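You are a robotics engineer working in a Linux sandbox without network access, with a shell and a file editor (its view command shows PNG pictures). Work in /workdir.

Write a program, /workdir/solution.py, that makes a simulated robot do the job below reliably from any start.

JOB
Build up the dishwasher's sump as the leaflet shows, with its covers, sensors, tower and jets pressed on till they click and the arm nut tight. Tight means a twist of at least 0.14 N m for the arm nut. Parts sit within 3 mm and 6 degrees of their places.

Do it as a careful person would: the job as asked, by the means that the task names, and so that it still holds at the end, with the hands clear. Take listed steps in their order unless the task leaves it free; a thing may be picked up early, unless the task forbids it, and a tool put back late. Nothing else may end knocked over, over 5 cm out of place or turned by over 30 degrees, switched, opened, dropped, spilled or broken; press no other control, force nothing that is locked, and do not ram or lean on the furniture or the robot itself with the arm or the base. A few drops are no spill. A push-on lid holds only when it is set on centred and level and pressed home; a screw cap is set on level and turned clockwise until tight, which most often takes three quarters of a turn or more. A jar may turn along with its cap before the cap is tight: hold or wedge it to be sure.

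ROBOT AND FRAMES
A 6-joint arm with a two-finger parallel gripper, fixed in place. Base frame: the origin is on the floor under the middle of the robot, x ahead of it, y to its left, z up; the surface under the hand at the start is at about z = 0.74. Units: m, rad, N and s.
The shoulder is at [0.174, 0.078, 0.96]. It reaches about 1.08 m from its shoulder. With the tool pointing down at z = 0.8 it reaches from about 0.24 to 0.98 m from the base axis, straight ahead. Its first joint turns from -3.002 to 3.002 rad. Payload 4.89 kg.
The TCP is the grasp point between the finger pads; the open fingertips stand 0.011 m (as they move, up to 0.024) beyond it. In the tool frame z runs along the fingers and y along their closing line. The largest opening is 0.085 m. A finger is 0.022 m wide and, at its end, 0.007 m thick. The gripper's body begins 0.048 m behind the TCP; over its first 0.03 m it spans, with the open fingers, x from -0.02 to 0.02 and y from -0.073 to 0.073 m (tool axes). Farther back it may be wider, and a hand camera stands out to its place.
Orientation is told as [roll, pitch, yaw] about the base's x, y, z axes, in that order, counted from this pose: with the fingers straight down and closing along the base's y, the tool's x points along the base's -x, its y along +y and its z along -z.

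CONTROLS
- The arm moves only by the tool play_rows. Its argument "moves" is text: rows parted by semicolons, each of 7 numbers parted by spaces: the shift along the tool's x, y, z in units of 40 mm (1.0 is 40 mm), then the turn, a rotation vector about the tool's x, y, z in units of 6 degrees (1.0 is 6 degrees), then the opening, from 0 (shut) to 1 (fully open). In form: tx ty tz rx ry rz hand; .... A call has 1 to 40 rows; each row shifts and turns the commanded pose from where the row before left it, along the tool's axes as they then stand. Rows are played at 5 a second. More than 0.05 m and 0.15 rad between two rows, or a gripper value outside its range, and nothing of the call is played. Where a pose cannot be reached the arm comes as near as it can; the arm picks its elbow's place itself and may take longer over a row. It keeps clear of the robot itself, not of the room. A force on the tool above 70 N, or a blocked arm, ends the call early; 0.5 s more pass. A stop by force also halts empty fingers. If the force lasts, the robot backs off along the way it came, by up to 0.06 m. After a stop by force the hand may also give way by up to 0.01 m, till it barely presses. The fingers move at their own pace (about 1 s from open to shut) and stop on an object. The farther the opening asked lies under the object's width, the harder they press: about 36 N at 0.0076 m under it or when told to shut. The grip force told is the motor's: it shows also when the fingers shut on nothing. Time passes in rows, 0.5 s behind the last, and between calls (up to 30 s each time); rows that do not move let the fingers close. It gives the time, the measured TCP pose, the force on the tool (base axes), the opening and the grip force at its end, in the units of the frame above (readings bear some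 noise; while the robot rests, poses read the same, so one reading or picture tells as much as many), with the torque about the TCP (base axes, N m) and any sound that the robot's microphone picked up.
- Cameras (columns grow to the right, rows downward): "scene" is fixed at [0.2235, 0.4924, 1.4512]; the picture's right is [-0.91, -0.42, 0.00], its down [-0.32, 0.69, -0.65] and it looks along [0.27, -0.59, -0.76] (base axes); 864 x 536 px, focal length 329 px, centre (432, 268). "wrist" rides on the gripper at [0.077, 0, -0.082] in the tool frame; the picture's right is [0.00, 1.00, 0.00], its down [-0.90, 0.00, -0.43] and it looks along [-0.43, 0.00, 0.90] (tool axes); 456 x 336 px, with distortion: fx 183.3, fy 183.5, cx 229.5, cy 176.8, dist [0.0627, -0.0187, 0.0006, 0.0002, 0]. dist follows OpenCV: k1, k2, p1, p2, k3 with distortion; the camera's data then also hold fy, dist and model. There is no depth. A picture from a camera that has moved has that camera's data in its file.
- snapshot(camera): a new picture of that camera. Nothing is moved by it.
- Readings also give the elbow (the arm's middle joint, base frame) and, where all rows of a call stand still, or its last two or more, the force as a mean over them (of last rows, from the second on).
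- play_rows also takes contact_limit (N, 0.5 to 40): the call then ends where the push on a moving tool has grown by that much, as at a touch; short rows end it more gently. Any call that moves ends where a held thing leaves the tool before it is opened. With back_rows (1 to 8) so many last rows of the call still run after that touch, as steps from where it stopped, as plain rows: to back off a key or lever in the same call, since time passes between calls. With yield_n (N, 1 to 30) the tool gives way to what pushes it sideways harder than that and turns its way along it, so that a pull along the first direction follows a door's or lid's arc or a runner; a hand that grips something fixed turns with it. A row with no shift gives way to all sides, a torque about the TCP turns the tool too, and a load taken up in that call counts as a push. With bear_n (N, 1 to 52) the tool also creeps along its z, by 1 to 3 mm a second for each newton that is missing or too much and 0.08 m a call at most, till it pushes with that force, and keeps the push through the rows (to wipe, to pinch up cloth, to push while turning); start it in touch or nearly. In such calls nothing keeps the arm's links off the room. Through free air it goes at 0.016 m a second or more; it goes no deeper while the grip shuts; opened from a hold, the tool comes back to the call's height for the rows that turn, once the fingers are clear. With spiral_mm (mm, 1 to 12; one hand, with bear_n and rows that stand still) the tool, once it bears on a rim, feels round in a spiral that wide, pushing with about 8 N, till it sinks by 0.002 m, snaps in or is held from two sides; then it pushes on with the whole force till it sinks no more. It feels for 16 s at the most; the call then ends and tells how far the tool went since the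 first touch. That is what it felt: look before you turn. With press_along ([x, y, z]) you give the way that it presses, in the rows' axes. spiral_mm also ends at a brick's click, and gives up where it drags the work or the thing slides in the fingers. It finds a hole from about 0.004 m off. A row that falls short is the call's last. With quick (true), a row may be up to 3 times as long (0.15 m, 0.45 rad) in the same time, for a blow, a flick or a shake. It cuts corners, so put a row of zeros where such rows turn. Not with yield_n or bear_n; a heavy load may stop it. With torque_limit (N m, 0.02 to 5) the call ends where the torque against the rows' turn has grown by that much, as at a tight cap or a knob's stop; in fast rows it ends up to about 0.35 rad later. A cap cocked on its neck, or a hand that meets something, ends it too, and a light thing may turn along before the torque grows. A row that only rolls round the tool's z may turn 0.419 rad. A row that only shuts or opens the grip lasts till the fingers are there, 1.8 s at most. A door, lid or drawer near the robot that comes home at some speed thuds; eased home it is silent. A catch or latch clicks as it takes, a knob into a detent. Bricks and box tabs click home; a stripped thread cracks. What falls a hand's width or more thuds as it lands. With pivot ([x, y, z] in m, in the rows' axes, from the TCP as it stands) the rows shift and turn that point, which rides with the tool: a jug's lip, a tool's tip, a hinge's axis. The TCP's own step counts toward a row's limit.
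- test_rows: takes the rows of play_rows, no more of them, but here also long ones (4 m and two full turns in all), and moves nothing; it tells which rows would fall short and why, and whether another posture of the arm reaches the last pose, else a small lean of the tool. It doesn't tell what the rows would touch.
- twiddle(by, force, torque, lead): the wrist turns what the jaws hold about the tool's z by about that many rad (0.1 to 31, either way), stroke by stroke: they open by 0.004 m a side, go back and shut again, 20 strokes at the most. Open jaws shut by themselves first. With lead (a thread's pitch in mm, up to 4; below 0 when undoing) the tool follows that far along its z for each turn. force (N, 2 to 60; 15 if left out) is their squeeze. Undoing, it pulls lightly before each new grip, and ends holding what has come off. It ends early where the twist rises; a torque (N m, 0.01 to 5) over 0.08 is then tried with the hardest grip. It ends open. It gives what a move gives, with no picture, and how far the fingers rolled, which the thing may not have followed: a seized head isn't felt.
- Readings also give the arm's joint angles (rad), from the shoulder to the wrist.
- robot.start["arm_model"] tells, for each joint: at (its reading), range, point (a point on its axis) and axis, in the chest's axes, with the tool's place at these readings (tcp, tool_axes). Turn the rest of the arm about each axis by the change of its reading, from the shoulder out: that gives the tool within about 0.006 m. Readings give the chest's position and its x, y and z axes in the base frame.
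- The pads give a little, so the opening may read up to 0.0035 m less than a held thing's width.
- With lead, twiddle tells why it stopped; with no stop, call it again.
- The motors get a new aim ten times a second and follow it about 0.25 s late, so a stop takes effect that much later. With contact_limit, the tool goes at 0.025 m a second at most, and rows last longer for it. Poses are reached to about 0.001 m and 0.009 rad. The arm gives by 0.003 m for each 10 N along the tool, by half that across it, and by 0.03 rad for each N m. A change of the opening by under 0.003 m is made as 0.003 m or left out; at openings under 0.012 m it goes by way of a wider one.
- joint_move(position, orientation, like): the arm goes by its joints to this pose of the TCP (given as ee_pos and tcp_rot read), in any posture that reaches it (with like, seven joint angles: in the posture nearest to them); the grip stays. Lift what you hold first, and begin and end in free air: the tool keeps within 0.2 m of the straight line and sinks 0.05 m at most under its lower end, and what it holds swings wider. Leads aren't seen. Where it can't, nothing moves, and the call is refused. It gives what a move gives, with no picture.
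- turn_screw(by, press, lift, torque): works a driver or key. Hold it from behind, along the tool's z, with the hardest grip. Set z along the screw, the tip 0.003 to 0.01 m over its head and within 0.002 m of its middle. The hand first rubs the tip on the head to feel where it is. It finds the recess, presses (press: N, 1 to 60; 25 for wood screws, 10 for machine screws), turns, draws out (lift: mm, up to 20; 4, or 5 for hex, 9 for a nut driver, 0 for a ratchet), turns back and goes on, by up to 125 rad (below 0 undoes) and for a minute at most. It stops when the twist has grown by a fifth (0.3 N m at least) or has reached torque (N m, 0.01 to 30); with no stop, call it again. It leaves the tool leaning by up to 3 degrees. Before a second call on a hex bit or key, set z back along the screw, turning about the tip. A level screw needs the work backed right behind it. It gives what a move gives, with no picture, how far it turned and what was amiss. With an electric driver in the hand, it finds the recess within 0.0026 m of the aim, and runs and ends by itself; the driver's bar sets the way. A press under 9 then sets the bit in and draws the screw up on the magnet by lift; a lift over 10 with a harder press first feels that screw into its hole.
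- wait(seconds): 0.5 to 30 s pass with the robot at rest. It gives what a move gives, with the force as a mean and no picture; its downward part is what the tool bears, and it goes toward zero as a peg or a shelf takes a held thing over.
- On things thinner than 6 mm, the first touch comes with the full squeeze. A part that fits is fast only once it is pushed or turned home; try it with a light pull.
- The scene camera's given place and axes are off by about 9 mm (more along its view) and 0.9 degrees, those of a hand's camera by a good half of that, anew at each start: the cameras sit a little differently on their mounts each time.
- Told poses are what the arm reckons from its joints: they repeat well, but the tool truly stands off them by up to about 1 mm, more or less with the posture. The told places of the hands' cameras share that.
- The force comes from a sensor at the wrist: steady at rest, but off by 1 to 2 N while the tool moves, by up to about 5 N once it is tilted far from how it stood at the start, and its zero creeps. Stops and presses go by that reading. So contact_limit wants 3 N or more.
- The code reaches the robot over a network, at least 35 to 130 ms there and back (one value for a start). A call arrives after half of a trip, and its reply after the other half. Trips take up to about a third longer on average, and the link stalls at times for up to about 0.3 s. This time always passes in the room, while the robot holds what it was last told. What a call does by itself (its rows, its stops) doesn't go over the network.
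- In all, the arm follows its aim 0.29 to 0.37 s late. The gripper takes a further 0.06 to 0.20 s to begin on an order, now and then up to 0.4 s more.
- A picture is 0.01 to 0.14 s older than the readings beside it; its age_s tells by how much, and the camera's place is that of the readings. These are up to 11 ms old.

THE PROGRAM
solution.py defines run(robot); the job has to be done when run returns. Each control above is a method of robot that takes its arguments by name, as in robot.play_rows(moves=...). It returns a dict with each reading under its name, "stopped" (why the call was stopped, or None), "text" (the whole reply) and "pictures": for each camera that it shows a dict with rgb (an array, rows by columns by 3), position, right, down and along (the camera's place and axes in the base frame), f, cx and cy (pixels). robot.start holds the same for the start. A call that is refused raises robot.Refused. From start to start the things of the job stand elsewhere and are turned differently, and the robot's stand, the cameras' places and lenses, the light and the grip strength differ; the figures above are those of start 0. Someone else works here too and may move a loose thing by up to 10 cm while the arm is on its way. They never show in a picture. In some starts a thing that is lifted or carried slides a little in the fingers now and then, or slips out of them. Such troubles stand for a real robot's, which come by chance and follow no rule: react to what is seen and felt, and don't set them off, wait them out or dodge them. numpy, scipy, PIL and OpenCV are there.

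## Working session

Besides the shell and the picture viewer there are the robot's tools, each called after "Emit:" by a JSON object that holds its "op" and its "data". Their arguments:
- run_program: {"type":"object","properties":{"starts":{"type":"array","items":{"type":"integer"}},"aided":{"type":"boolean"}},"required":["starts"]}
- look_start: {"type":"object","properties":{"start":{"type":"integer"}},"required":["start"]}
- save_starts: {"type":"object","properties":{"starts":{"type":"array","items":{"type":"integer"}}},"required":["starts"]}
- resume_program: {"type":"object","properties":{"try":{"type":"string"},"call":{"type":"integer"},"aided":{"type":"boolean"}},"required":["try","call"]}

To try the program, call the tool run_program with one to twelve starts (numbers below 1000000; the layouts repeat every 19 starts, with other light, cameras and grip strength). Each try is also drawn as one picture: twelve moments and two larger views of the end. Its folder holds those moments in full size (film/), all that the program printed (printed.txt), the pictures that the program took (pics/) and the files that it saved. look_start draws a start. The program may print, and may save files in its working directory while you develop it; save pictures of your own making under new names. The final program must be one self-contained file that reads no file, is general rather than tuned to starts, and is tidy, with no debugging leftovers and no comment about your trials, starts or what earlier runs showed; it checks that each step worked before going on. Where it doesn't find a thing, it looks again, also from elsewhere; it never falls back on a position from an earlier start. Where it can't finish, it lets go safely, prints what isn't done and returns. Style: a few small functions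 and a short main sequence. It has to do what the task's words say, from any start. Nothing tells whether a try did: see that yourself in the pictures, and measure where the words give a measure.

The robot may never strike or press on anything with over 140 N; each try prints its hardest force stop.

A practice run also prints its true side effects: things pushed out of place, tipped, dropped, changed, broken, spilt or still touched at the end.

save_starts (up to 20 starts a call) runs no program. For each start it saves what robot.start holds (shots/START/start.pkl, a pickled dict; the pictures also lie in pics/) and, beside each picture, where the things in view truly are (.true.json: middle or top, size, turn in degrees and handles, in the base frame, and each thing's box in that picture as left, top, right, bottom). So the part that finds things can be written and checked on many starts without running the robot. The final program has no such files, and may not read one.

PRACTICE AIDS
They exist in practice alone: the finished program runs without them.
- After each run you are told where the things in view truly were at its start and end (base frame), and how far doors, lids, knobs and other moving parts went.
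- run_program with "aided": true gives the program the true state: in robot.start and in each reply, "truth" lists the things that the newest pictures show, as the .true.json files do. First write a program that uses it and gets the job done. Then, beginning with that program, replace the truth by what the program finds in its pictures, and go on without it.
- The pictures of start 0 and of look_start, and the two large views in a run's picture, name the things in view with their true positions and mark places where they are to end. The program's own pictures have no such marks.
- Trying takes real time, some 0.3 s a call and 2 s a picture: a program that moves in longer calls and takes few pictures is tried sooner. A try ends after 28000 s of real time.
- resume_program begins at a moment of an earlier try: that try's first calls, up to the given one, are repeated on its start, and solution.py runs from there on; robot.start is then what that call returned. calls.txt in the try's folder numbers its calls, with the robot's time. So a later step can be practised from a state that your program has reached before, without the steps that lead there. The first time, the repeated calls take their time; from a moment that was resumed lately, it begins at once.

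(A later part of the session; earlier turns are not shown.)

```bash
cd /workdir && cat src/6_steps.py
```

```text
# ---------------------------------------------------------------- taking a part

def hunt(cell, part, near):
    """Looks for a part that is not where it was: first round that point, if there is one, then all over the table."""
    box = cell.box()
    if len(near):
        views = [cell.look_at(near[0] - 40, near[1] + y, 0, 170) for y in (-50, 50)]
        if cell.identify(views, part, np.clip(np.add.outer((-170, 170), near), *box), POOR_MATCH + 0.05):
            return
    views = [cell.look_at(x, y, 0, 190) for x in (box[0, 0] + 110, box[0, 0] + 290) for y in np.linspace(*box[:, 1] + (130, -130), 5)]
    if not cell.identify(views, part, box):
        part.astray = tuple(near if len(near) else box.mean(0))
        raise Trouble("it is nowhere to be seen")


def spots_for(cell, part, pitch=0.0):
    """The roomiest places near the part, on the bare table in front of the trays, with its axis at that pitch."""
    (front, right), (_, left) = cell.box()
    things, places = cell.standing(part), []
    for x, y in product((front + 40, front), np.arange(right + 240, left - 240, 50)):
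        turns = [centred(part, frame(yaw=yaw, pitch=pitch), np.array([x, y, 0])) for yaw in range(0, 360, 45)]
        turns = [frame(z=-carry(turn, part.shape.corners)[:, 2].min()) @ turn for turn in turns if not part.wide or abs(turn[0, 0]) < 0.1]
        rim = carry(turns[0], part.shape.corners)
        room = min(thing.shape.distance(carry(np.linalg.inv(thing.place), rim)).min() for thing in things)
        places.append((np.hypot(*middle(part)[:2] - (x, y)) + 50 * max(45 - room, 0), turns))
    return [turn for _, turns in sorted(places, key=lambda found: found[0])[:2] for turn in turns]


def goals_for(cell, part):
    """Where the part may go next, as (cost, place, home): its seat, or else a spot where it comes to lie better."""
    goals = [(0, cell.seat_of(part, turn), True) for turn in range(0, 360, part.period or 15)]
    righting = min(0.7 * np.degrees(np.arctan2(part.shape.prisms[0, 2], part.shape.middle[2])), 60)
    pitches = [(ASIDE + 15, pitch) for pitch, _ in part.shape.rests() if pitch < 120] + [(ASIDE + 8, righting)]
    pitches = [(cost, sign * pitch) for cost, pitch in pitches for sign in (1, -1) if tilt(part.place) > 20 and not part.wide]
    return goals + [(cost, place, False) for cost, pitch in [(ASIDE, 0), *pitches] for place in spots_for(cell, part, pitch)]


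def plan(cell, part, avoid):
    return choose_grip(part, cell.arm, cell.standing(part) + [cell.leaflet], goals_for(cell, part), avoid)


def look_closely(cell, part):
    """Corrects the places of the part and its neighbours from above; tells whether it was still where it had been."""
    arm, near = cell.arm, middle(part)
    views, guess = [cell.look()], frame(*near, np.degrees(np.arctan2(*part.place[1::-1, 0])))
    score, place = max(best_fit(views, part, guess, cell.ground(), 12, enough=0.7), snug(views, part, [part.place], [], 4), key=lambda fit: fit[0])
    if part.astray or score > POOR_MATCH and tilt(place) > 20:
        hover(cell, part, for_viewing(np.array([*near, arm.pose[3] - 70 * np.sign(arm.pose[3] + 0.1), 0])))
        views.append(cell.look())
        score, place = best_fit(views, part, guess, cell.ground(), 12, enough=0.7)
    print("  close", part.name, round(score, 2), place[:3, 3].round(1), round(heading(place), 1), round(tilt(place)), "shift", (middle(part, place) - middle(part)).round(1))  # dev
    part.place, part.astray = place, part.astray and tuple(near[:2])
    doubtful = score < POOR_MATCH + 0.15 * bool(part.astray)
    if doubtful and not cell.identify(views, part, np.clip([near[:2] - 130, near[:2] + 130], *cell.box())):
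        hunt(cell, part, near[:2])
        return False
    for other in cell.standing(part):
        if other.seat and not other.fitted and np.linalg.norm(middle(other) - near) < 70:
            better = refine(views, other.shape, other.place, SLIDE)
            other.place = better if match(views, other, better) > CLEAR_MATCH else other.place
    return np.linalg.norm(middle(part) - near) < 3.5


def for_viewing(pose):
    """The pose with the camera no lower than the reach asks."""
    poses = [np.array([*pose[:4], lean]) for lean in np.linspace(max(pose[4], 0), pose[4], 5)]
    return next(filter(reachable, poses), pose)


def clear_above(cell, part, pose):
    """The pose, raised till the fingers can open and shut freely over the part."""
    pose = raised(pose, top_of(part) + 35 + 0.1 * abs(pose[4]))
    while min(clearance(cell.standing(), pose, gap) for gap in (20, 45, 65, 85)) < 5:
        pose[2] += 4
    return pose


def hover(cell, part, pose):
    pose = clear_above(cell, part, pose)
    if apart(pose, cell.arm.pose).max() > 4:
        cell.travel(pose)


def approach(cell, part, avoid):
    """Hovers over the part until it is seen lying still under the hand; returns the grip for it."""
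    for _ in range(6):
        grip = plan(cell, part, avoid) if tilt(part.place) < 20 else None
        cell.arm.opening = max(grip.opening, 45) if grip else FULL_GAP
        hover(cell, part, for_viewing(grip.pose if grip else np.array([*middle(part), 35, 0])))
        if look_closely(cell, part):
            grip = plan(cell, part, avoid)
            if not grip:
                raise Trouble("the hand has no room to take it")
            hover(cell, part, grip.pose)
            return grip
    raise Trouble("it does not stay where it was seen")


def holds(arm, part):
    return -4.2 < arm.gap - part.grip.width < 2.5


def squeeze(arm, part):
    arm.grip(part.grip.width - (12 if part.clicks or part.name == NUT or part.wide else 6))


def take(cell, part, grip):
    arm, part.grip = cell.arm, grip
    if arm.opening != grip.opening:
        arm.grip(grip.opening)
    for force in (6, 8):
        if not arm.feel_down(grip.pose, force) or arm.pose[2] < grip.pose[2] + 2:
            break
    else:
        raise Trouble("the fingers met something on the way down")
    squeeze(arm, part)
    if not holds(arm, part):
        raise Trouble("the fingers did not get hold of it")
    cell.held = part
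    grip.hold[:3, 3] += (grip.pose[:3] - arm.pose[:3]) @ arm.tool[:3, :3] * (1, 0, 1)


def let_go(cell, part):
    """Opens the fingers a little and draws them up off the part."""
    arm = cell.arm
    part.place, cell.held = arm.tool @ part.grip.hold, None
    arm.ease()
    arm.grip(part.grip.width + 7)
    arm.move((clear_above(cell, part, arm.pose), SLOW))


# ---------------------------------------------------------------- fitting a part

def assembly(cell):
    """The shape of the sump with all that is on it."""
    prisms, holes = [cell.sump.shape.prisms], [cell.sump.shape.holes]
    for part in cell.parts:
        if part.fitted:
            x, y, z = part.seat
            prisms.append(part.shape.prisms + (z, z, 0, x, y, 0, 0, 0))
            holes.append(part.shape.holes + (z, z, 0, x, y, 0, 0, 0))
    return Shape(np.vstack(prisms), np.vstack(holes))


def refit_sump(cell, view):
    """Corrects the place of the sump and of all on it; returns the change."""
    built = replace(cell.sump, shape=assembly(cell))
    place = refine([view], built.shape, scan([view], built, built.place, 4, 1)[1], SLIDE_AND_TURN)
    score = agreement([view], built.shape, place)[0]
    print("  sump", round(score, 2), (place[:2, 3] - built.place[:2, 3]).round(1), round(heading(place) - heading(built.place), 2))  # dev
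    if score < 0.22:
        place = max(place, find_sump([view], built, place[:2, 3]), key=lambda place: agreement([view], built.shape, place)[0])
    change = place @ np.linalg.inv(built.place)
    for thing in [cell.sump] + [part for part in cell.parts if part.fitted]:
        thing.place = change @ thing.place
    return change


def check_hold(cell, view):
    """Sees whether the part is still in the fingers, and how far it has slid down in them."""
    arm, part = cell.arm, cell.held
    if not holds(arm, part):
        raise Trouble("it slipped out of the fingers")
    place = arm.tool @ part.grip.hold
    seen = scan([view], part, frame(z=-7) @ place, 8, 1, np.eye(3)[2:])[1]
    if agreement([view], part.shape, seen)[0] > agreement([view], part.shape, place)[0] + 0.1:
        part.grip.sag = max(place[2, 3] - seen[2, 3], 0)
    print("  hold", part.name, round(agreement([view], part.shape, place)[0], 2), round(agreement([view], part.shape, seen)[0], 2), round(place[2, 3] - seen[2, 3]), round(part.grip.sag))  # dev
    view.cover(carry(frame(z=-part.grip.sag) @ place, part.shape.corners))


def bring_over_seat(cell, part, goal):
    """Carries the part over its seat and finds that anew; returns the seat's place."""
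    for _ in range(3):
        cell.travel(for_viewing(pose_of(goal @ np.linalg.inv(part.grip.hold))))
        view, before = cell.look(), goal
        check_hold(cell, view)
        goal = refit_sump(cell, view) @ goal
        if part.name in JETS:
            refit_spray_arm(cell, view)
            goal[:2, 3] = cell.seat_of(part)[:2, 3]
        if np.linalg.norm(goal[:3, 3] - before[:3, 3]) < 6:
            return goal
    raise Trouble("the sump does not stay where it was seen")


def lower(cell, part, goal):
    """Lowers the held part onto the goal by touch, trying round about where it catches on a rim."""
    arm = cell.arm
    pose, guided = pose_of(goal @ np.linalg.inv(part.grip.hold)), part.entry - goal[2, 3]
    if abs(pose[4] - arm.pose[4]) > 3:
        cell.travel(pose)
    bottom = pose[2] + (-3 if part.clicks or part.name == NUT else 0.7)
    pose[2] += part.grip.sag
    height = pose[2] + guided + 5
    for shift in ROUND_ABOUT:
        aim = np.array([*carry(frame(*pose[:4]), np.array([*shift, 0])), *pose[3:]])
        arm.move(*[(raised(arm.pose, height), SLOW)] * int(arm.pose[2] < height), (raised(aim, height), SLOW))
        for force in (5, 8, 12):
            touched = arm.feel_down(raised(aim, bottom), force)
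            print("  lowered", part.name, shift, force, round(arm.pose[2] - pose[2], 1))  # dev
            if not touched or arm.pose[2] < pose[2] + 2.2:
                break
        if part.clicks and arm.pose[2] < pose[2] + guided - 1:
            arm.press(25)
        if arm.clicked or arm.pose[2] < pose[2] + np.clip(guided - 3, 7, 9):
            return
        height = arm.pose[2] + 3.5
    raise Trouble("it does not go down into its place")


def push_home(cell, part):
    """Presses on the top of the part, or of what is on it, with the shut fingers; tells whether it clicked."""
    arm, nut = cell.arm, cell.part(NUT)
    cap = nut if part.name == TOWER and nut.fitted else part
    top = np.array([*cap.place[:2, 3], top_of(cap) + finger_reach(0)])
    poses = [np.array([*top, yaw, 0]) for yaw in arm.pose[3] + np.array([0, 45, -45, 90, -90, 180])]
    pose = min(filter(reachable, poses), key=lambda pose: tightness(clearance(cell.standing(cap), pose, 0)))
    arm.opening, arm.clicked = 0, False
    cell.travel(raised(pose, pose[2] + 14))
    arm.feel_down(raised(pose, pose[2] - 4))
    if arm.pose[2] > pose[2] - 3.5:
        arm.press(53)
    print("  pushed", part.name, round(arm.pose[2] - pose[2], 1), arm.clicked)  # dev
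    arm.move((clear_above(cell, cap, pose), SLOW))
    return arm.clicked


def mend(cell):
    """Presses home again what was heard to pop off: the tower first, then the parts nearest to the hand."""
    arm = cell.arm
    for _ in range(3):
        if arm.popped:
            suspects = [part for part in cell.parts if part.fitted and part.clicks and part.name not in JETS]
            suspects.sort(key=lambda part: np.linalg.norm(middle(part) - arm.pose[:3]) * (part.name != TOWER))
            arm.popped = False
            any(push_home(cell, part) for part in suspects[:1 if cell.part(TOWER).fitted else 2])


def resists(arm, zero):
    """Whether the nut under the fingertips stands the twist that counts as tight, with a margin for their rubbing."""
    twists = []
    for push in (15, 28, 41):
        arm.bear(push)
    while len(twists) < 5 and max(twists, default=0) < 0.22 and arm.joints[-1] < 162:
        arm.play([arm.row(roll=3)] * 2, bear_n=46)
        twists.append(arm.twist - zero)
    print("  X tight", np.round(twists, 2))  # dev
    return max(twists, default=0) > 0.19


def tighten(cell):
    """Spins the nut down under the fingertips, whose push keeps the tower from tipping or turning, until it is tight."""
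    arm, nut, reach = cell.arm, cell.part(NUT), finger_reach(12)
    pose = np.array([*nut.place[:2, 3], top_of(nut) + reach + 5, 0, 0])
    pose[3] = posture(pose)[1] + 160
    arm.opening = 12
    cell.travel(raised(pose, pose[2] + 12))
    for _ in range(12):
        arm.move((pose, SLOW))
        zero = arm.twist
        if not arm.feel_down(raised(pose, pose[2] - 12)):
            raise Trouble("the nut was not felt on the tower")
        arm.bear(15)
        arm.bear(28)
        stalled = not arm.play([arm.row(roll=23)] * 13, bear_n=30, torque_limit=0.18)
        nut.place[2, 3] = arm.pose[2] - reach - nut.shape.height
        print("  X spin", round(nut.place[2, 3], 1), arm.load().round(1), round(arm.twist - zero, 2), round(arm.joints[-1]), arm.popped, stalled)  # dev
        tight = nut.place[2, 3] < 113 and (stalled or arm.popped) and resists(arm, zero)
        arm.ease()
        pose[2] = top_of(nut) + reach + 5
        arm.play([arm.row((0, 0, 7))] * 2 + [arm.row()])
        arm.aim = arm.tool
        if tight:
            return arm.move((clear_above(cell, nut, arm.pose), SLOW))
        arm.play([arm.row(roll=-23)] * int((arm.joints[-1] + 165) // 23))
    raise Failure("the nut does not come tight")


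def refit_spray_arm(cell, view):
    """Sees how far the spray arm is turned against the sump, and takes the jets on it along."""
    spinner = cell.part(SPRAY_ARM)
    tries = [scan([view], spinner, cell.seat_of(spinner, skew), 2, 1) for skew in cell.skew + np.arange(-90, 90, 1.5)]
    place = refine([view], spinner.shape, max(tries, key=lambda found: found[0])[1], SLIDE_AND_TURN)
    cell.skew += wrap(heading(place) - heading(cell.sump.place) - cell.skew, 180)
    print("  skew", round(cell.skew, 2), round(agreement([view], spinner.shape, place)[0], 2), (place[:2, 3] - cell.sump.place[:2, 3]).round(1))  # dev
    spinner.place = cell.seat_of(spinner, cell.skew)
    for jet in cell.parts:
        if jet.name in JETS and jet.place is not None and jet.place[2, 3] > 100 and jet is not cell.held:
            jet.place = cell.seat_of(jet)


def astride(cell, skew, z, turn):
    """The hand's pose astride that blade of the spray arm which has free room below it."""
    place = cell.sump.place @ frame(yaw=wrap(skew, 180)) @ frame(90, 0, z)
    return np.array([*place[:3, 3], wrap(heading(place) + turn), 0])


def turn_spray_arm(cell, goal):
    """Leads the spray arm round to that turn against the sump, with the fingers loosely round a blade."""
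    arm = cell.arm
    turn = min((0, 180), key=lambda turn: max(abs(posture(astride(cell, skew, 113, turn))[2]) for skew in (cell.skew, goal)))
    for _ in range(5):
        arm.opening = 50
        cell.travel(astride(cell, cell.skew, 170, turn))
        view = cell.look()
        refit_sump(cell, view)
        refit_spray_arm(cell, view)
        if abs(wrap(cell.skew - goal, 180)) < 1.6:
            return
        path = np.linspace(wrap(cell.skew, 180), goal, 8)
        arm.move((astride(cell, path[0], 150, turn), FAST), (astride(cell, path[0], 135, turn), SLOW))
        if not arm.feel_down(astride(cell, path[0], 116, turn), 4):
            arm.grip(33)
            arm.move(*[(astride(cell, skew, 116, turn), 5) for skew in path[1:]])
            arm.grip(28)
            arm.grip(45)
            cell.skew += goal - path[0]
        arm.move((raised(arm.pose, 160), 2 * SLOW))
    raise Trouble("the spray arm does not stay as it is turned")


def backed(pose, way):
    return np.array([*carry(hand_frame(pose), np.array([0, 0, -way])), *pose[3:]])


def pinch_plan(cell, jet):
    """A turn of the spray arm, and a pose of the hand on its side with the jet and the blade between the pads."""
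    things = [thing for thing in cell.standing(jet) if thing.name not in (SPRAY_ARM, *JETS) or not thing.fitted]
    now = wrap(cell.skew, 180)

    def crowding(skew, slant, roll):
        tip = cell.sump.place @ frame(yaw=cell.skew + skew - now) @ frame(*jet.seat)
        inward = heading(tip) + 180 * (jet.seat[0] > 0)
        pose = backed(np.array([*tip[:2, 3], 108, wrap(inward + slant - roll), 0, roll]), 10)
        way = [pose, backed(pose, 25), *(raised(backed(pose, 50), z) for z in (108, 140, 200, 260, 380))]
        if not all(map(reachable, way)):
            return np.inf, None
        room = min(clearance(things + [cell.leaflet], step, PINCH_GAP) for step in way)
        return tightness(room - 3) + abs(fifth_joint(pose) + 70) / 100, (skew, pose)

    options = product((now, *range(-80, 81, 20)), range(-90, 91, 10), (90, -90))
    return cheapest([(2 * (skew != now) + abs(skew) / 40, skew, *rest) for skew, *rest in options], crowding)[1]


def pinch_home(cell, jet):
    """Squeezes the jet onto its stud, as a push from above would lever the tower off; tells whether it clicked."""
    arm, (skew, pose) = cell.arm, pinch_plan(cell, jet)
    while abs(wrap(skew - cell.skew, 180)) > 1.6:
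        turn_spray_arm(cell, skew)
        skew, pose = pinch_plan(cell, jet)
    ready, upright = backed(pose, 50), within_reach([*pose[:2], 380, 0, 0])
    arm.opening, arm.clicked = PINCH_GAP, False
    cell.travel(upright)
    arm.swing(raised(ready, 380))
    if arm.glide(raised(ready, 150), FAST) and arm.glide(ready, SLOW) and arm.glide(pose, 5, contact_limit=4):
        cell.look()  # dev
        zero = arm.force  # dev
        arm.play([[0] * 6 + [gap] for gap in (36, 32, 29, 26, 22, 15, 0, 0, 0)])
        print("X pinch", pose.round(), arm.clicked, arm.popped, round(arm.gap, 1), (arm.force - zero).round(1), round(arm.tool[2, 3], 1))  # dev
        cell.look()  # dev
        arm.grip(PINCH_GAP)
    arm.glide(ready, SLOW)
    arm.glide(raised(ready, 380), FAST)
    arm.swing(upright)
    return arm.clicked


def sits_right(cell, part):
    """Looks whether the part is in its seat and turned the right way."""
    view, fits = cell.look(), []
    seat = min((cell.seat_of(part, turn) for turn in range(0, 360, part.period or 360)),
               key=lambda seat: abs(wrap(heading(seat) - heading(part.place))))
    for span, penalty in ((1, 0), (10, 0.12)):
        tries = [scan([view], part, turned(seat, yaw), span, 1) for yaw in (range(-15, 16, 3) if part.period else [0])]
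        place = refine([view], part.shape, max(tries, key=lambda found: found[0])[1], SLIDE_AND_TURN if part.period else SLIDE)
        fits.append((agreement([view], part.shape, place)[0] - penalty, change_between(seat, place), penalty))
    score, off, wide = max(fits, key=lambda fit: fit[0])
    print("  seated", part.name, round(score, 2), off[[0, 1, 5]].round(1), wide)  # dev
    there = score > 0.1 and (not wide or np.hypot(*off[:2]) < 2.4)
    part.place = turned(seat, off[5]) if there else seat @ nudged(np.eye(4), off)
    return there and (abs(off[5]) < 3.5 or part.name == SPRAY_ARM)


def fit(cell, part, goal):
    """Sets the held part into its seat and makes it fast there."""
    arm = cell.arm
    goal = bring_over_seat(cell, part, goal)
    arm.clicked = False
    if part.name in JETS:
        pose = pose_of(goal @ np.linalg.inv(part.grip.hold))
        arm.move((raised(pose, pose[2] + 13), SLOW))
        arm.move((raised(pose, pose[2] + 4), 2))
        cell.look()  # dev
    else:
        lower(cell, part, goal)
    for _ in range(7 * (part.name == NUT)):
        arm.bear(12, roll=30)
    let_go(cell, part)
    part.place = goal
    if part.clicks and arm.clicked and not arm.popped:
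        part.fitted = True
    else:
        settle(cell, part)


def settle(cell, part):
    """Counts the part as fitted if it is seen in its seat and, where it has to, clicks home there."""
    if cell.arm.popped and not cell.arm.clicked and cell.part(TOWER).fitted:
        mend(cell)
    if not sits_right(cell, part):
        raise Trouble("it does not sit right")
    if part.clicks and not (pinch_home if part.name in JETS else push_home)(cell, part):
        raise Trouble("it does not click home")
    part.fitted = True


def set_aside(cell, part, goal):
    """Sets the held part down on the table, where it may tip or roll into a new rest."""
    arm, pose = cell.arm, pose_of(goal @ np.linalg.inv(part.grip.hold))
    cell.travel(pose)
    arm.move((raised(pose, min(pose[2] + 35, arm.pose[2])), SLOW))
    arm.feel_down(raised(pose, pose[2] - 2), 4)
    let_go(cell, part)
    part.place, part.astray = goal, tuple(middle(part, goal)[:2])


def recover(cell):
    """Gets the hand free and empty after a step that failed."""
    arm, part = cell.arm, cell.held
    arm.ease()
    if part and holds(arm, part):
        part.place = arm.tool @ part.grip.hold
        spot = min(spots_for(cell, part), key=lambda spot: abs(heading(spot @ np.linalg.inv(part.grip.hold))))
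        return set_aside(cell, part, spot if part.grip.home else part.grip.goal)
    if part:
        part.place, part.astray, cell.held = None, tuple(arm.pose[:2]), None
    arm.grip(max(arm.opening, arm.gap + 6))
    arm.move((raised(arm.pose, arm.pose[2] + 30), SLOW))


def install(cell, part):
    """Takes the part and fits it, trying anew after whatever goes wrong."""
    avoid, upset = [], False
    for _ in range(12):
        grip = None
        try:
            if upset:
                recover(cell)
            upset = False
            if part.place is None:
                hunt(cell, part, part.astray)
            grip = approach(cell, part, avoid)
            print("  grip", part.name, grip.pose.round(1), grip.opening, grip.home, pose_of(grip.goal @ np.linalg.inv(grip.hold)).round(), grip.hold[:3, 3].round(1), round(tilt(grip.goal)))  # dev
            take(cell, part, grip)
            avoid, grip = [], None
            (fit if part.grip.home else set_aside)(cell, part, part.grip.goal)
        except Trouble as trouble:
            print(f"{part.name}: {trouble}")
            avoid += [grip.pose[3]] if grip else []
            upset, part.astray = True, part.astray if part.place is None else tuple(middle(part)[:2])
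        if part.fitted:
            return persist(cell, mend)
    raise Failure(f"the {part.name} could not be fitted")


def square_up(cell):
    """Turns the spray arm as the leaflet shows it, and makes sure that the tower is still home."""
    turn_spray_arm(cell, 0)
    push_home(cell, cell.part(TOWER))
    cell.arm.popped = False


def persist(cell, step):
    for _ in range(3):
        try:
            return step(cell)
        except Trouble as trouble:
            print(f"{step.__name__}: {trouble}")
            recover(cell)
    raise Failure(f"the step {step.__name__} did not work out")


def run(robot):
    cell = Cell(robot)
    try:
        persist(cell, survey)
        for part in cell.parts:
            install(cell, part)
            if part.name == NUT:
                persist(cell, tighten)
            if part.name in (NUT, JETS[-1]):
                persist(cell, square_up)
        print("The sump is built up.")
    except (Trouble, Failure, robot.Refused) as trouble:
        print(f"Stopped: {trouble}. Not fitted: {', '.join(part.name for part in cell.parts if not part.fitted) or 'none'}.")
    with suppress(Trouble, robot.Refused):
        recover(cell)
        cell.arm.move((raised(cell.arm.pose, max(cell.arm.pose[2], 230)), 2 * SLOW))
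```

```bash
cd /workdir && cat src/5_cell.py
```

```text
# ---------------------------------------------------------------- the work place

class Cell:
    """The arm, its camera and what is known of the things on the table."""

    def __init__(self, robot):
        self.robot, self.arm = robot, Arm(robot)
        self.mount, self.gain = np.zeros(6), np.ones(3)
        self.sump, self.parts = sump(), parts()
        self.trays, self.fixtures, self.leaflet, self.held = [], [], None, None
        self.skew = 0.0  # of the spray arm against the sump

    def standing(self, but=None):
        """All that stands on the table at a known place."""
        return [thing for thing in [self.sump, *self.trays, *self.fixtures, *self.parts]
                if thing.place is not None and thing not in (but, self.held)]

    def ground(self):
        return [self.sump, *self.trays, *(part for part in self.parts if part.fitted)]

    def seat_of(self, part, turn=0.0):
        return self.sump.place @ frame(yaw=self.skew * (part.name in JETS)) @ frame(*part.seat, turn)

    def look(self):
        picture = self.robot.snapshot(camera="wrist")["pictures"]["wrist"]
        return View(picture, self.arm.tool, self.arm.gap, self.mount, self.gain)

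    def part(self, name):
        return next(part for part in self.parts if part.name == name)

    def safe_height(self, pose):
        """The height at which the hand and its load pass over all that stands on the way to the pose."""
        arm, load, way = self.arm, self.held, np.linspace(self.arm.pose, pose, 25)
        balls = np.vstack([hand_balls(round(gap))[::2] for gap in (arm.gap, arm.opening)]
                          + ([level(carry(load.grip.hold, load.shape.corners), 0)] if load else []))
        points = np.array([carry(hand_frame((0, 0, 0, 0, lean)), balls[:, :3]) for lean in way[::6, 4]])
        sweep, drop = np.hypot(points[..., 0], points[..., 1]) + balls[:, 3] + 40, balls[:, 3] - points[..., 2]
        height = 32 + drop.max()
        for thing in self.standing():
            corners = carry(thing.place, thing.shape.corners)
            away = np.hypot(*(way[:, :2] - corners.mean(0)[:2]).T).min() - np.hypot(*(corners - corners.mean(0))[:, :2].T).max()
            height = max(height, corners[:, 2].max() + drop[sweep > away].max(initial=-np.inf))
        return height + 12

    def travel(self, pose):
        """Goes to the pose over all that stands by the way; with a load it stays that high above it."""
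        arm, height = self.arm, self.safe_height(pose)
        if not self.held and apart(pose, arm.pose)[[0, 1, 3, 4]].max() < 4:
            return arm.move((pose, SLOW))
        legs = [(raised(arm.pose, min(height, arm.pose[2] + 24)), SLOW), (raised(arm.pose, height), FAST)]
        legs = legs * int(arm.pose[2] < height) + [(raised(pose, max(height, pose[2])), FAST)]
        arm.move(*legs, *[(pose, SLOW)] * int(pose[2] < height and not self.held))

    def look_at(self, x, y, yaw, back):
        """A picture with the fingers pointing at this place from so far, leaning as far as the reach asks."""
        self.arm.opening = FULL_GAP
        poses = [np.array([*carry(frame(x, y, 0, yaw, -lean), np.array([0, 0, back])), yaw, -lean]) for lean in range(0, 31, 5)]
        self.travel(next(filter(reachable, poses), within_reach(poses[-1])))
        return self.look()

    def box(self):
        """The corners of the stretch of table where parts may be."""
        middles = np.array([tray.place[:2, 3] for tray in self.trays])
        return np.array([middles.min(0) - (280, 320), middles.max(0) + (175, 320)])

    def identify(self, views, part, box, least=POOR_MATCH):
        """Gives the part the place in the box that looks most like it; tells whether there is one."""
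        others = [thing for thing in self.standing(part) if thing in self.parts]
        fits = [(score, place) for score, place in search(views, part, box, self.ground(), others)
                if score > least and distance([self.leaflet], middle(part, place) + (0, 0, 20)) > 0]
        part.place = fits[0][1] if fits else None
        print("  identify", part.name, [(round(s, 2), p[:3, 3].round().tolist(), round(tilt(p))) for s, p in fits])  # dev
        return bool(fits)


def find_sump(views, thing, near):
    places = [frame(near[0] + x, near[1] + y, 0, yaw) for x in (-70, 0, 70) for y in (-70, 0, 70) for yaw in range(0, 360, 6)]
    best = max((scan(views, thing, place, 39, 3) for place in places), key=lambda found: found[0])[1]
    return refine(views, thing.shape, best, SLIDE_AND_TURN)


def find_trays(cell):
    """Finds both trays from high up; returns the pictures."""
    views = []
    for x, y in ((600, 220), (560, 0), (560, 440), (450, 220)):
        cell.arm.move((np.array([x, y, 360, 0, -12.0]), FAST))
        views.append(cell.look())
        table = np.median(views[0].rgb[10:150].reshape(-1, 3), 0) / WOOD
        views[-1].balance(table.mean() / table)
        cell.trays = []
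        for _ in range(2):
            fits = search(views, tray(), np.array([(350, -550), (1100, 950)]), [], cell.trays)
            if fits and fits[0][0] > POOR_MATCH:
                cell.trays.append(replace(tray(), place=fits[0][1]))
        if len(cell.trays) == 2:
            return views
    raise Trouble("the trays were not found")


def calibrate_on_sump(cell, guess):
    """Fits the camera's mount and white balance to the sump, from four sides; tells whether the sump was there."""
    views = []
    for x, y, yaw in ((0, 10, 90), (20, 70, 0), (20, -70, 0), (0, -10, -90)):
        cell.arm.move((np.array([guess[0, 3] + x, guess[1, 3] + y, 140, yaw, 0]), FAST))
        views.append(cell.look())
    cell.sump.place, cell.mount = calibrate(views, cell.sump, guess)
    deck = carry(cell.sump.place, level(np.array(list(product(range(-90, 70, 8), (-52, 48, 55, 80)))), 20))
    grey = np.median(np.vstack([sample(view.rgb, view.project(deck))[view.shows(deck)] for view in views]), 0)
    cell.gain = grey.mean() / grey
    print("  calibrated", cell.mount.round(2), cell.sump.place[:2, 3].round(1), heading(cell.sump.place).round(1), [round(agreement([v], cell.sump.shape, cell.sump.place)[0], 2) for v in views])  # dev
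    return min(agreement([view], cell.sump.shape, cell.sump.place)[0] for view in views) > 0.25


def tray_views(cell):
    views, between = [], np.mean([tray.place[:2, 3] for tray in cell.trays], 0)
    for tray in sorted(cell.trays, key=lambda tray: -tray.place[1, 3]):
        x, y = tray.place[:2, 3]
        out = np.sign(y - between[1])
        views += [cell.look_at(x + dx, y + out * dy, 0, 165) for dx, dy in ((-60, -60), (40, 20), (-40, 170))]
    return views


def survey(cell):
    """Finds the trays, the sump, the leaflet and the loose parts."""
    for _ in range(3):
        views = find_trays(cell)
        between = np.mean([tray.place[:2, 3] for tray in cell.trays], 0)
        if calibrate_on_sump(cell, find_sump(views, cell.sump, between - (30, 0))):
            break
    else:
        raise Trouble("the sump was not found")
    wall = Shape([(0, 310, 0, 50, 0, 50, abs(cell.trays[0].place[1, 3] - between[1]))])
    cell.leaflet = Thing("leaflet", wall, place=frame(between[0] + 172, between[1], 0, 0, 15))
    views = tray_views(cell)
    for tray in cell.trays:
        tray.place = refine(views, tray.shape, scan(views, tray, tray.place, 20, 2)[1], SLIDE_AND_TURN)
    sockets, rails = cell.fixtures = holders(), rack()
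    sockets.place, rails.place = max(((turned(one.place, yaw), turned(other.place, yaw + round(heading(one.place) - heading(other.place), -1)))
                                      for one, other in (cell.trays, cell.trays[::-1]) for yaw in (0, 180)),
                                     key=lambda places: agreement(views, sockets.shape, places[0])[0])
    print("  trays", [(t.place[:2, 3].round(1).tolist(), round(heading(t.place), 1)) for t in [*cell.trays, sockets, rails]])  # dev
    identify_all(cell, views)


def identify_all(cell, views):
    """Places first the parts that are plain to see, the large before the small, and then the rest."""
    for least, part in product((0.45, POOR_MATCH), sorted(cell.parts, key=lambda part: -part.shape.radius)):
        if part.place is None:
            cell.identify(views, part, cell.box(), least)
```

```bash
cd /workdir && cat src/1_shapes.py src/1b_parts.py src/4_plan.py
```

```text
# ---------------------------------------------------------------- shapes

def outline(radius, x=0.0, y=0.0, long=0.0, wide=0.0, taper=0.0):
    """Points and outward normals round a rectangle with rounded corners."""
    count = 4 * int(1.85 * np.sqrt(radius))
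    turn = (np.arange(count) + 0.5) * 2 * np.pi / max(count, 1)
    normals = [np.c_[np.cos(turn), np.sin(turn)]]
    points = [np.sign(normals[0]) * (long, wide) + radius * normals[0]]
    for axis, (half, other) in enumerate(((long, wide), (wide, long))):
        count = int(min(half / 1.5, 8 + half / 10))
        for sign in (-1, 1):
            run = ((np.arange(count) + 0.5) / max(count, 1) * 2 - 1) * half
            points.append(np.roll(np.c_[run, np.full(count, sign * (other + radius))], axis, 1))
            normals.append(np.roll(np.tile((0, sign), (count, 1)), axis, 1))
    points = np.vstack(points)
    points[:, 1] -= np.sign(points[:, 1]) * taper * np.minimum(abs(points[:, 0]), long)
    return points + (x, y), np.vstack(normals)


def level(points, z):
    return np.c_[points, np.full(len(points), float(z))]


def plan_distance(prisms, points):
    """Distance, seen from above, of points (..., 1 or prisms, 2) from each prism."""
    _, _, radius, x, y, long, wide, taper = prisms.T
    run = abs(points[..., 0] - x)
    a, b = run - long, abs(points[..., 1] - y) - wide + taper * np.minimum(run, long)
    return np.hypot(np.maximum(a, 0), np.maximum(b, 0)) + np.minimum(np.maximum(a, b), 0) - radius


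def prism_distance(prisms, points):
    flat, z = plan_distance(prisms, points[..., None, :2]), points[..., 2:]
    upright = np.maximum(z - prisms[:, 1], prisms[:, 0] - z)
    return np.hypot(np.maximum(flat, 0), np.maximum(upright, 0)) + np.minimum(np.maximum(flat, upright), 0)


class Shape:
    """Upright prisms (bottom, top, *outline), with holes of the same form sunk into them."""

    def __init__(self, prisms, holes=()):
        self.prisms, self.holes = (np.array([(*row, 0, 0, 0, 0, 0)[:8] for row in rows], float).reshape(-1, 8)
                                   for rows in (prisms, holes))
        self.height = self.prisms[:, 1].max()
        self.walls = [(outline(*prism[2:])[0], *prism[:2]) for prism in self.prisms]
        self.corners = np.vstack([level(points, z) for points, *ends in self.walls for z in ends])
        self.radius = np.hypot(*self.corners[:, :2].T).max()
        self.middle = np.array([0, 0, np.average(self.prisms[:, :2].mean(1), weights=[
            (top - bottom) * cv2.contourArea(cv2.convexHull(rim.astype(np.float32))) for rim, bottom, top in self.walls])])
        points, tangents, probes = [], [], []
        loops = [(prism[i], prism[2:], 0.4, 0.3 - 0.6 * i) for prism in self.prisms for i in (0, 1)]
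        loops += [(z, hole[2:], 0, 0.3 if z else -0.3) for hole in self.holes for z in hole[:2] if z in (0, hole[1])]
        for z, size, out, up in loops:
            rim, normals = outline(*size)
            free = prism_distance(self.prisms, level(rim + out * normals, z + up)).min(-1) > 0
            points.append(level(rim, z)[free])
            tangents.append(level(normals[:, ::-1] * (-1, 1), 0)[free])
            probes.append(level(rim + out * normals, z - up if out and z in (0, self.height) else z + up)[free])
        self.points, self.tangents, self.probes = np.vstack(points), np.vstack(tangents), np.vstack(probes)

    def distance(self, points):
        distance = prism_distance(self.prisms, points).min(-1)
        for hole in self.holes:
            distance = np.maximum(distance, -prism_distance((hole + (0, 9, 0, 0, 0, 0, 0, 0))[None], points)[..., 0])
        return distance

    def rests(self):
        """The ways that it can rest other than upright, as (pitch, height of its origin)."""
        if self.radius > 60:
            return [(180, self.height)]
        profile = [(sign * (r + max(long, wide)), z) for *ends, r, _, _, long, wide, _ in self.prisms for z in ends for sign in (-1, 1)]
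        hull, found = cv2.convexHull(np.float32(profile))[:, 0], []
        for a, b in zip(hull, np.roll(hull, -1, 0)):
            pitch = np.degrees(np.arctan2(b[1] - a[1], b[0] - a[0])) if a[1] != b[1] else 180 * (a[1] > 0)
            weight = (self.middle[1:] - a) @ (b - a) / ((b - a) @ (b - a))
            if pitch > 0 and 0 < weight < 1 and np.hypot(*(b - a)) > 0.3 * max(self.height, self.radius):
                found.append((pitch, a @ (np.sin(np.radians(pitch)), -np.cos(np.radians(pitch)))))
        return found

    def hides(self, points, eye):
        """Whether the shape stands between each point and the eye."""
        rays = (eye - points)[:, None]
        ends = (self.prisms[:, :2].T[:, None] - points[:, 2:]) / (rays[..., 2] + 1e-9)
        near, far = np.maximum(ends.min(0), 0), np.minimum(ends.max(0), 1)
        closest = ((self.prisms[:, 3:5] - points[:, None, :2]) * rays[..., :2]).sum(-1) / (rays[..., :2] ** 2).sum(-1)
        along = np.stack([near, far, np.clip(closest, near, far)])[..., None]
        return ((plan_distance(self.prisms, points[:, None, :2] + along * rays[..., :2]).min(0) < 0) & (near < far)).any(1)

    def edges(self, eye):
        """Points and directions of the edges that the eye sees."""
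        points, tangents, probes = [self.points], [self.tangents], [self.probes]
        for rim, bottom, top in self.walls:
            heights = np.linspace(bottom, top, int(min((top - bottom) / 3, 8)) + 2)[1:-1]
            middle, ahead = rim.mean(0), rim.mean(0) - eye[:2]
            if len(heights) and np.hypot(*ahead) > 1.3 * np.hypot(*(rim - middle).T).max():
                bearing = (rim - eye[:2]) @ (-ahead[1], ahead[0]) / ((rim - eye[:2]) @ ahead)
                for side in rim[[bearing.argmin(), bearing.argmax()]]:
                    out = (side - middle) * 0.5 / np.hypot(*(side - middle))
                    points.append(np.c_[np.tile(side, (len(heights), 1)), heights])
                    tangents.append(np.tile((0, 0, 1), (len(heights), 1)))
                    probes.append(points[-1] + (*out, 0))
        seen = ~self.hides(np.vstack(probes), eye)
        return np.vstack(points)[seen], np.vstack(tangents)[seen]


def finger_reach(gap):
    """How far the fingertips stand beyond the TCP."""
    return np.interp(gap, (0, 20, 40, 60, 85), (24, 24.1, 22.4, 18.7, 11))


def finger_blocks(gap):
    """Convex pieces of both fingers in the tool frame, each as two rectangles (x, inner y, outer y, z)."""
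    half, tip = gap / 2, finger_reach(gap)
    pad, base = (11, half, half + 7, tip), (11, half, half + 14, tip - 37)
    joint, palm = (19, half + 6, half + 27, tip - 50), (20, 10, 48 + 0.3 * gap, -58)
    return [np.array([(x * sign, y * side, z) for x, *span, z in piece for sign in (-1, 1) for y in span])
            for side in (-1, 1) for piece in ((pad, base), (base, joint), (joint, palm))]



# ---------------------------------------------------------------- what the leaflet shows

@dataclass(eq=False)
class Thing:
    name: str
    shape: Shape
    colour: str = None
    seat: tuple = None      # where its foot belongs, in the sump's axes
    entry: float = 0.0      # the height at which its foot meets what guides it there
    band: tuple = None      # the fingers take it between these heights, over this width, this far off its middle
    period: int = 0         # it looks the same after this turn; 0 if it is round
    skews: tuple = None     # the hand's turns against it that give a grip; None for any
    clicks: bool = False
    bare: float = 0.0       # below this height it doesn't have its colour
    propped: float = 0.0    # it may lie this high on a rack
    spare: tuple = ()       # further bands of a wide part, good only for setting it aside
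    place: np.ndarray = None
    grip: object = None     # how it is held while it is carried
    astray: tuple = ()      # where it fell or was pushed; from then on it may lie in any way
    fitted: bool = False

    @property
    def wide(self):
        return self.shape.radius > 60

    @cached_property
    def inner(self):
        """Points just inside the coloured part of a small thing."""
        points = self.shape.corners[(self.shape.corners[:, 2] >= self.bare) & (self.shape.radius < 30)]
        return (0.7 * points + 0.3 * points.mean(0))[::1 + len(points) // 30] if len(points) else points


def sump():
    prisms = [(0, 7.5, 0, 0, 0, 135, 102.5), (7.5, 20, 30, 2.3, 1.8, 92, 63.5), (20, 55, 33.9, -76), (20, 39, 32.5),
              (20, 32, 35.7), (20, 40, 18.7, 88, -48), (20, 32, 22.5, 88, -48), (20, 40, 12, 100, 30),
              (20, 32, 16.3, 100, 30), (20, 32, 11.8, 5, -72), (20, 32, 7.8, -60, -72), (20, 55, 3.5, 36, 70)]
    holes = [(20, 55, 29.9, -76), (20, 39, 29.1), (20, 40, 16, 88, -48), (20, 40, 9.5, 100, 30),
             (20, 32, 8.6, 5, -72), (20, 32, 4.7, -60, -72)]
    return Thing("sump", Shape(prisms, holes), "dark", period=360)


def parts():
    """The loose parts in the leaflet's order."""
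    blades = [(19, 27.5, 4), (19, 27.5, 0, 0, 0, 13, 1.2), (19, 27.5, 0, 0, 0, 1.2, 13)]
    jet = Shape([(0, 13, 7.5)], [(9, 13, 2.1), (0, 9, 4.3)])
    return [
        Thing("flood float", Shape([(0, 19.3, 20)], [(0, 19.3, 4.5)]), "yellow", (36, 70, 20), 55, (5, 19.3, 40, 0)),
        Thing("drain rotor", Shape([(0, 17, 8), (17, 19, 13.5), *blades]), "white", (88, -48, 20), 40,
              (21.2, 27.5, 26.5, 0), 90, (0, 90, 180, 270), bare=17),
        Thing("check valve", Shape([(0, 26, 8.7)]), "red", (100, 30, 20), 40, (21, 26, 17.4, 0)),
        Thing("float stop", Shape([(0, 14, 8.3)], [(0, 10, 3.8)]), "white", (36, 70, 45), 55, (3, 14, 16.6, 0), clicks=True),
        Thing("drain cover", Shape([(0, 21, 22.5)], [(0, 18, 19)]), "white", (88, -48, 32), 48, (5, 21, 45, 0), clicks=True),
        Thing("valve cap", Shape([(0, 19.7, 16)], [(0, 17, 12.3)]), "black", (100, 30, 32), 46, (5, 19.7, 32, 0), clicks=True),
        Thing("heat probe", Shape([(0, 10, 4.3), (10, 28, 7)]), "green", (-60, -72, 22.3), 32, (14, 28, 14, 0),
              clicks=True, bare=10),
        Thing("soil sensor", Shape([(0, 11, 8), (11, 27.3, 11.3)], [(27, 27.3, 7)]), "orange", (5, -72, 21), 32,
              (14, 27.3, 22.6, 0), clicks=True),
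        Thing("diverter gear", Shape([(0, 9, 9.6)], [(0, 9, 4)]), "black", (0, 0, 20), 41, (2, 9, 19, 0)),
        Thing("diverter disc", Shape([(0, 4, 27.5), (4, 14, 7.8)], [(1, 4, 5.8, 18), (1, 4, 5.8, -11.6, 13.8), (1, 14, 3.3)]),
              "blue", (0, 0, 29), 41, (6, 14, 15.8, 0), 360),
        Thing("spray tower", Shape([(0, 17.5, 36.5), (17.5, 22, 17.2), (22, 56, 12.75), (56, 88.4, 5.75)]), "grey",
              (0, 0, 32), 44, (32, 56, 25.5, 0), clicks=True),
        Thing("fine filter", Shape([(0, 49, 29)], [(0, 49, 25.8)]), "dark", (-76, 0, 20), 55, (37, 49, 58, 0)),
        Thing("flat screen", Shape([(0, 2, 0, 0, 0, 75, 43), (2, 13, 33.5, -34), (2, 13, 17.2, 42)],
                                   [(1, 13, 30, -34), (1, 13, 13.3, 42)]), "steel", (-42, 0, 55), 121,
              (4, 13, 67, -34), 360, propped=8, spare=((4, 13, 34.4, 42),)),
        Thing("coarse filter", Shape([(0, 26, 24), (26, 29, 29), (29, 43.5, 0, 0, 0, 23, 3)], [(28, 29, 22.5)]), "blue",
              (-76, 0, 43), 69, (32, 43.5, 6, 0), 180, (0, 180)),
        Thing("arm bearing", Shape([(0, 6, 12.8)], [(0, 6, 6.3)]), "white", (0, 0, 88), 121, (0.6, 6, 25.6, 0)),
        Thing("spray arm", Shape([(0, 16.3, 21.7), (0, 14, 10, 0, 0, 130, 8, 0.05), (14, 22, 4, 122), (14, 22, 4, -122)],
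                                 [(0, 16.3, 6.5)]), "white", (0, 0, 94), 121, (3, 16.3, 43.6, 0), 180, (0, 15, -15, 180, 165, 195),
              spare=tuple((2, 14, 37 - abs(aside) / 10, aside) for aside in (45, -45, 70, -70, 95, -95))),
        Thing("arm nut", Shape([(0, 15.3, 14.8)], [(0, 12, 6.2)]), "black", (0, 0, 120.5), 121, (3, 15.3, 29.8, 0)),
        Thing("first end jet", jet, "red", (122, 0, 108.3), 116, (3, 13, 15, 0), clicks=True),
        Thing("second end jet", jet, "red", (-122, 0, 108.3), 116, (3, 13, 15, 0), clicks=True),
    ]


def tray():
    return Thing("tray", Shape([(0, 12, 13, 0, 0, 137, 117)], [(4, 12, 10.5, 0, 0, 137, 117)]), "pale blue", period=180)


def holders():
    """The two sockets that one of the trays has, in that tray's axes."""
    return Thing("holders", Shape([(4, 15, 7.8, -55, -93), (4, 15, 11.8, -55, -35)],
                                  [(4, 15, 4.7, -55, -93), (4, 15, 8.6, -55, -35)]))


def rack():
    """The two rails that the other tray has."""
    return Thing("rack", Shape([(4, 12, 0, 96, y, 51, 3) for y in (10, -90)]))


# ---------------------------------------------------------------- choosing a grip

@dataclass
class Grip:
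    pose: np.ndarray        # of the hand as it shuts
    width: float            # of the part between the fingers
    opening: float          # on the way down
    hold: np.ndarray        # the part's place in the tool frame
    goal: np.ndarray        # where the part is carried to
    home: bool              # whether that is its seat
    sag: float = 0.0        # how far the part has slid down in the fingers


@lru_cache
def hand_balls(gap):
    """Balls (x, y, z, radius) in the tool frame that fill the hand."""
    balls = [(x, y, -48, 0) for x in (-20, -7, 7, 20) for y in (-20, -7, 7, 20)]
    balls += [(0, 0, -105, 44), (0, 0, -150, 46), (86, 0, -91, 22), (58, 0, -100, 22), (-47, 0, -102, 24)]
    for i, block in enumerate(finger_blocks(gap)):
        low, high, counts = block[0:4], block[4:8], (9, 3, 11) if i % 3 == 0 else (5, 3, 4)
        for x, y, z in product(*(np.linspace(0, 1, count) for count in counts)):
            balls.append((*np.outer((1 - x, x), (1 - y, y)).ravel() @ (low + z * (high - low)), 1.5 * (i % 3 > 0)))
    return np.array(balls)


def clearance(things, pose, gap):
    """The room between the hand and the things, a little generous from above."""
    balls = hand_balls(gap)
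    centres = np.vstack([carry(hand_frame(pose), balls[:, :3]), posture(pose)[3]]) + (0, 0, 1.5)
    radii = np.append(balls[:, 3], (62, 62, 66))
    room = (centres[:, 2] - radii).min()
    for thing in things:
        local = carry(np.linalg.inv(thing.place), centres)
        near = (np.hypot(*local[:, :2].T) - radii < thing.shape.radius + 6) & (local[:, 2] - radii < thing.shape.height + 6)
        if near.any():
            room = min(room, (thing.shape.distance(local[near]) - radii[near]).min())
    return room


def tightness(room):
    return max(0.0, 2.8 - room) ** 2 + 0.3 * max(0.0, 5 - room) + 40 * (room < 0.4)


def cheapest(options, extra):
    """Of options (cost, ...), the least total and its outcome, where extra tells (further cost, outcome) for one."""
    best = np.inf, None
    for cost, *option in sorted(options, key=lambda option: option[0]):
        if cost >= best[0]:
            break
        more, outcome = extra(*option)
        if cost + more < best[0]:
            best = cost + more, outcome
    return best


def squared(part, yaw):
    """The part's place once pads that close across this yaw have turned it square to them."""
    x, y, z = part.place[:3, 2] @ frame(yaw=yaw)[:3, :3]
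    if abs(y) > 0.9:
        return part.place
    turn = frame(yaw=yaw, pitch=np.degrees(np.arctan2(x, z)))
    spin = heading(turn.T @ part.place) if part.wide or part.period and tilt(part.place) < 1 else 0
    return centred(part, turn @ frame(yaw=spin), middle(part))


def grip_pose(part, place, band, yaw, lean, share, offset):
    """The hand's pose with that share of the band on the pads, so far off their middle, and the width there."""
    bottom, top, width, aside = band
    turn, length = hand_frame((0, 0, 0, yaw, lean))[:3, :3], share * (top - bottom)
    along = abs(turn[:, 2] @ place[:3, 2])
    depth = length / 2 * along + 4.5 * (1 - along ** 2)
    centre = carry(place, np.array([aside, 0, top - length / 2]))
    if abs(turn[:, 1] @ place[:3, 2]) > 0.5:
        span = (carry(place, part.shape.corners) - centre) @ turn[:, 1]
        centre, width = centre + turn[:, 1] * (span.max() + span.min()) / 2, np.ptp(span)
    return np.array([*centre - turn @ (offset, 0, finger_reach(width) - depth), yaw, lean]), width


def spare_bands(part):
    """Bands that are good only for setting the part aside, each with a cost for lying off its middle."""
    if part.wide or not part.astray:
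        return [(abs(band[3]) / 20, band) for band in part.spare]
    cuts = [(np.linspace(bottom, top, max(round((top - bottom) / 10), 1) + 1), 2 * radius)
            for bottom, top, radius, *rest in part.shape.prisms if not any(rest)]
    return [(abs(low + high - 2 * part.shape.middle[2]) / 12, (low, high, width, 0))
            for heights, width in cuts for low, high in zip(heights, heights[1:])]


def grip_options(part, arm, avoid):
    """Ways to take the part, as (cost, exact, band, yaw, lean, share, offset); only an exact one leads to its seat."""
    axis, upright = part.place[:3, 2], tilt(part.place) < 1
    known = upright or not part.period and any(abs(tilt(part.place) - pitch) < 0.1 for pitch, _ in part.shape.rests() if pitch < 120)
    if part.skews and (upright or part.wide):
        yaws = np.degrees(np.arctan2(*part.place[1::-1, 0])) + np.array(part.skews)
    else:
        yaws = np.degrees(np.arctan2(axis[1], axis[0])) * (not upright) + np.arange(0, 360, 15)
    holds = [(abs(offset) * 0.4 + (1 - share) * 6, part.band, share, offset) for share in (1, 0.7, 0.45)
             for offset in (0, 3.5, -3.5, 7, -7) if upright or part.wide or not part.period]
    holds += [(2 + cost + abs(offset) * 0.4, band, 1, offset) for cost, band in spare_bands(part) for offset in (0, 6, -6)]
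    for yaw in wrap(yaws):
        askew = abs(axis @ frame(yaw=yaw)[:3, 1])
        by_ends = askew > 0.9 and known
        leans = [0] * int(by_ends) if askew > 0.4 else range(-40, 41, 10) if axis[2] > 0.94 else range(-45, 61, 5)
        for lean, (cost, band, share, offset) in product(leans, holds):
            exact = known and askew < 0.02 and band is part.band
            cost += abs(wrap(yaw - arm.pose[3])) / 90 + abs(yaw) / 180 + max(0.1 * lean, -0.2 * lean) * (axis[2] > 0.94)
            cost += 6 * sum(abs(wrap(yaw - tried, 180)) < 20 for tried in avoid) + 15 * askew * (not by_ends) + ASIDE * (not exact)
            yield cost, exact, band, yaw, lean, share, offset


def choose_grip(part, arm, things, goals, avoid):
    """The best way to take the part and set it at one of the goals (cost, place, home), clear of the things."""
    known, places = {}, np.array([place for _, place, _ in goals])

    def set_down_cost(pose, gap, goal, home):
        if not reachable(pose):
            return np.inf, None
        key = tuple(pose.round(1))
        if key not in known:
            known[key] = tightness(clearance(things, pose, gap))
        return known[key], (goal, home)

    def grip_cost(exact, band, yaw, *stance):
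        place = squared(part, yaw)
        pose, width = grip_pose(part, place, band, yaw, *stance)
        narrow, wide = round(width + 6), min(round(width + 13), FULL_GAP)
        if narrow > FULL_GAP or not reachable(pose) or not reachable(raised(pose, pose[2] + 60)):
            return np.inf, None
        tight = tightness(clearance(things + [part], pose, narrow))
        if tight > 40:
            return np.inf, None
        hold, options = np.linalg.inv(hand_frame(pose)) @ place, []
        tools = places @ np.linalg.inv(hold)
        leans = np.degrees(np.arctan2(tools[:, 2, 0], -tools[:, 2, 2]))
        for i in np.flatnonzero((abs(tools[:, 2, 1]) < 0.02) & (-46 < leans) & (leans < 61)):
            (cost, goal, home), put = goals[i], pose_of(tools[i])
            screwed = home and part.name == NUT
            if (exact or not home) and not (screwed and (stance[0] or stance[2])):
                roll = abs(posture(put)[2] + 150) / 30 if screwed else abs(wrap(put[3] - yaw)) / 120 + abs(put[3]) / 240
                options.append((cost + roll - ASIDE * (not exact), put, narrow, goal, home))
        cost, outcome = cheapest(options, set_down_cost)
        roomy = tightness(clearance(things + [part], pose, wide)) < tight + 1.5
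        return tight + cost + 1.5 * (not roomy), outcome and Grip(pose, width, wide if roomy else narrow, hold, *outcome)

    return cheapest(grip_options(part, arm, avoid), grip_cost)[1]
```

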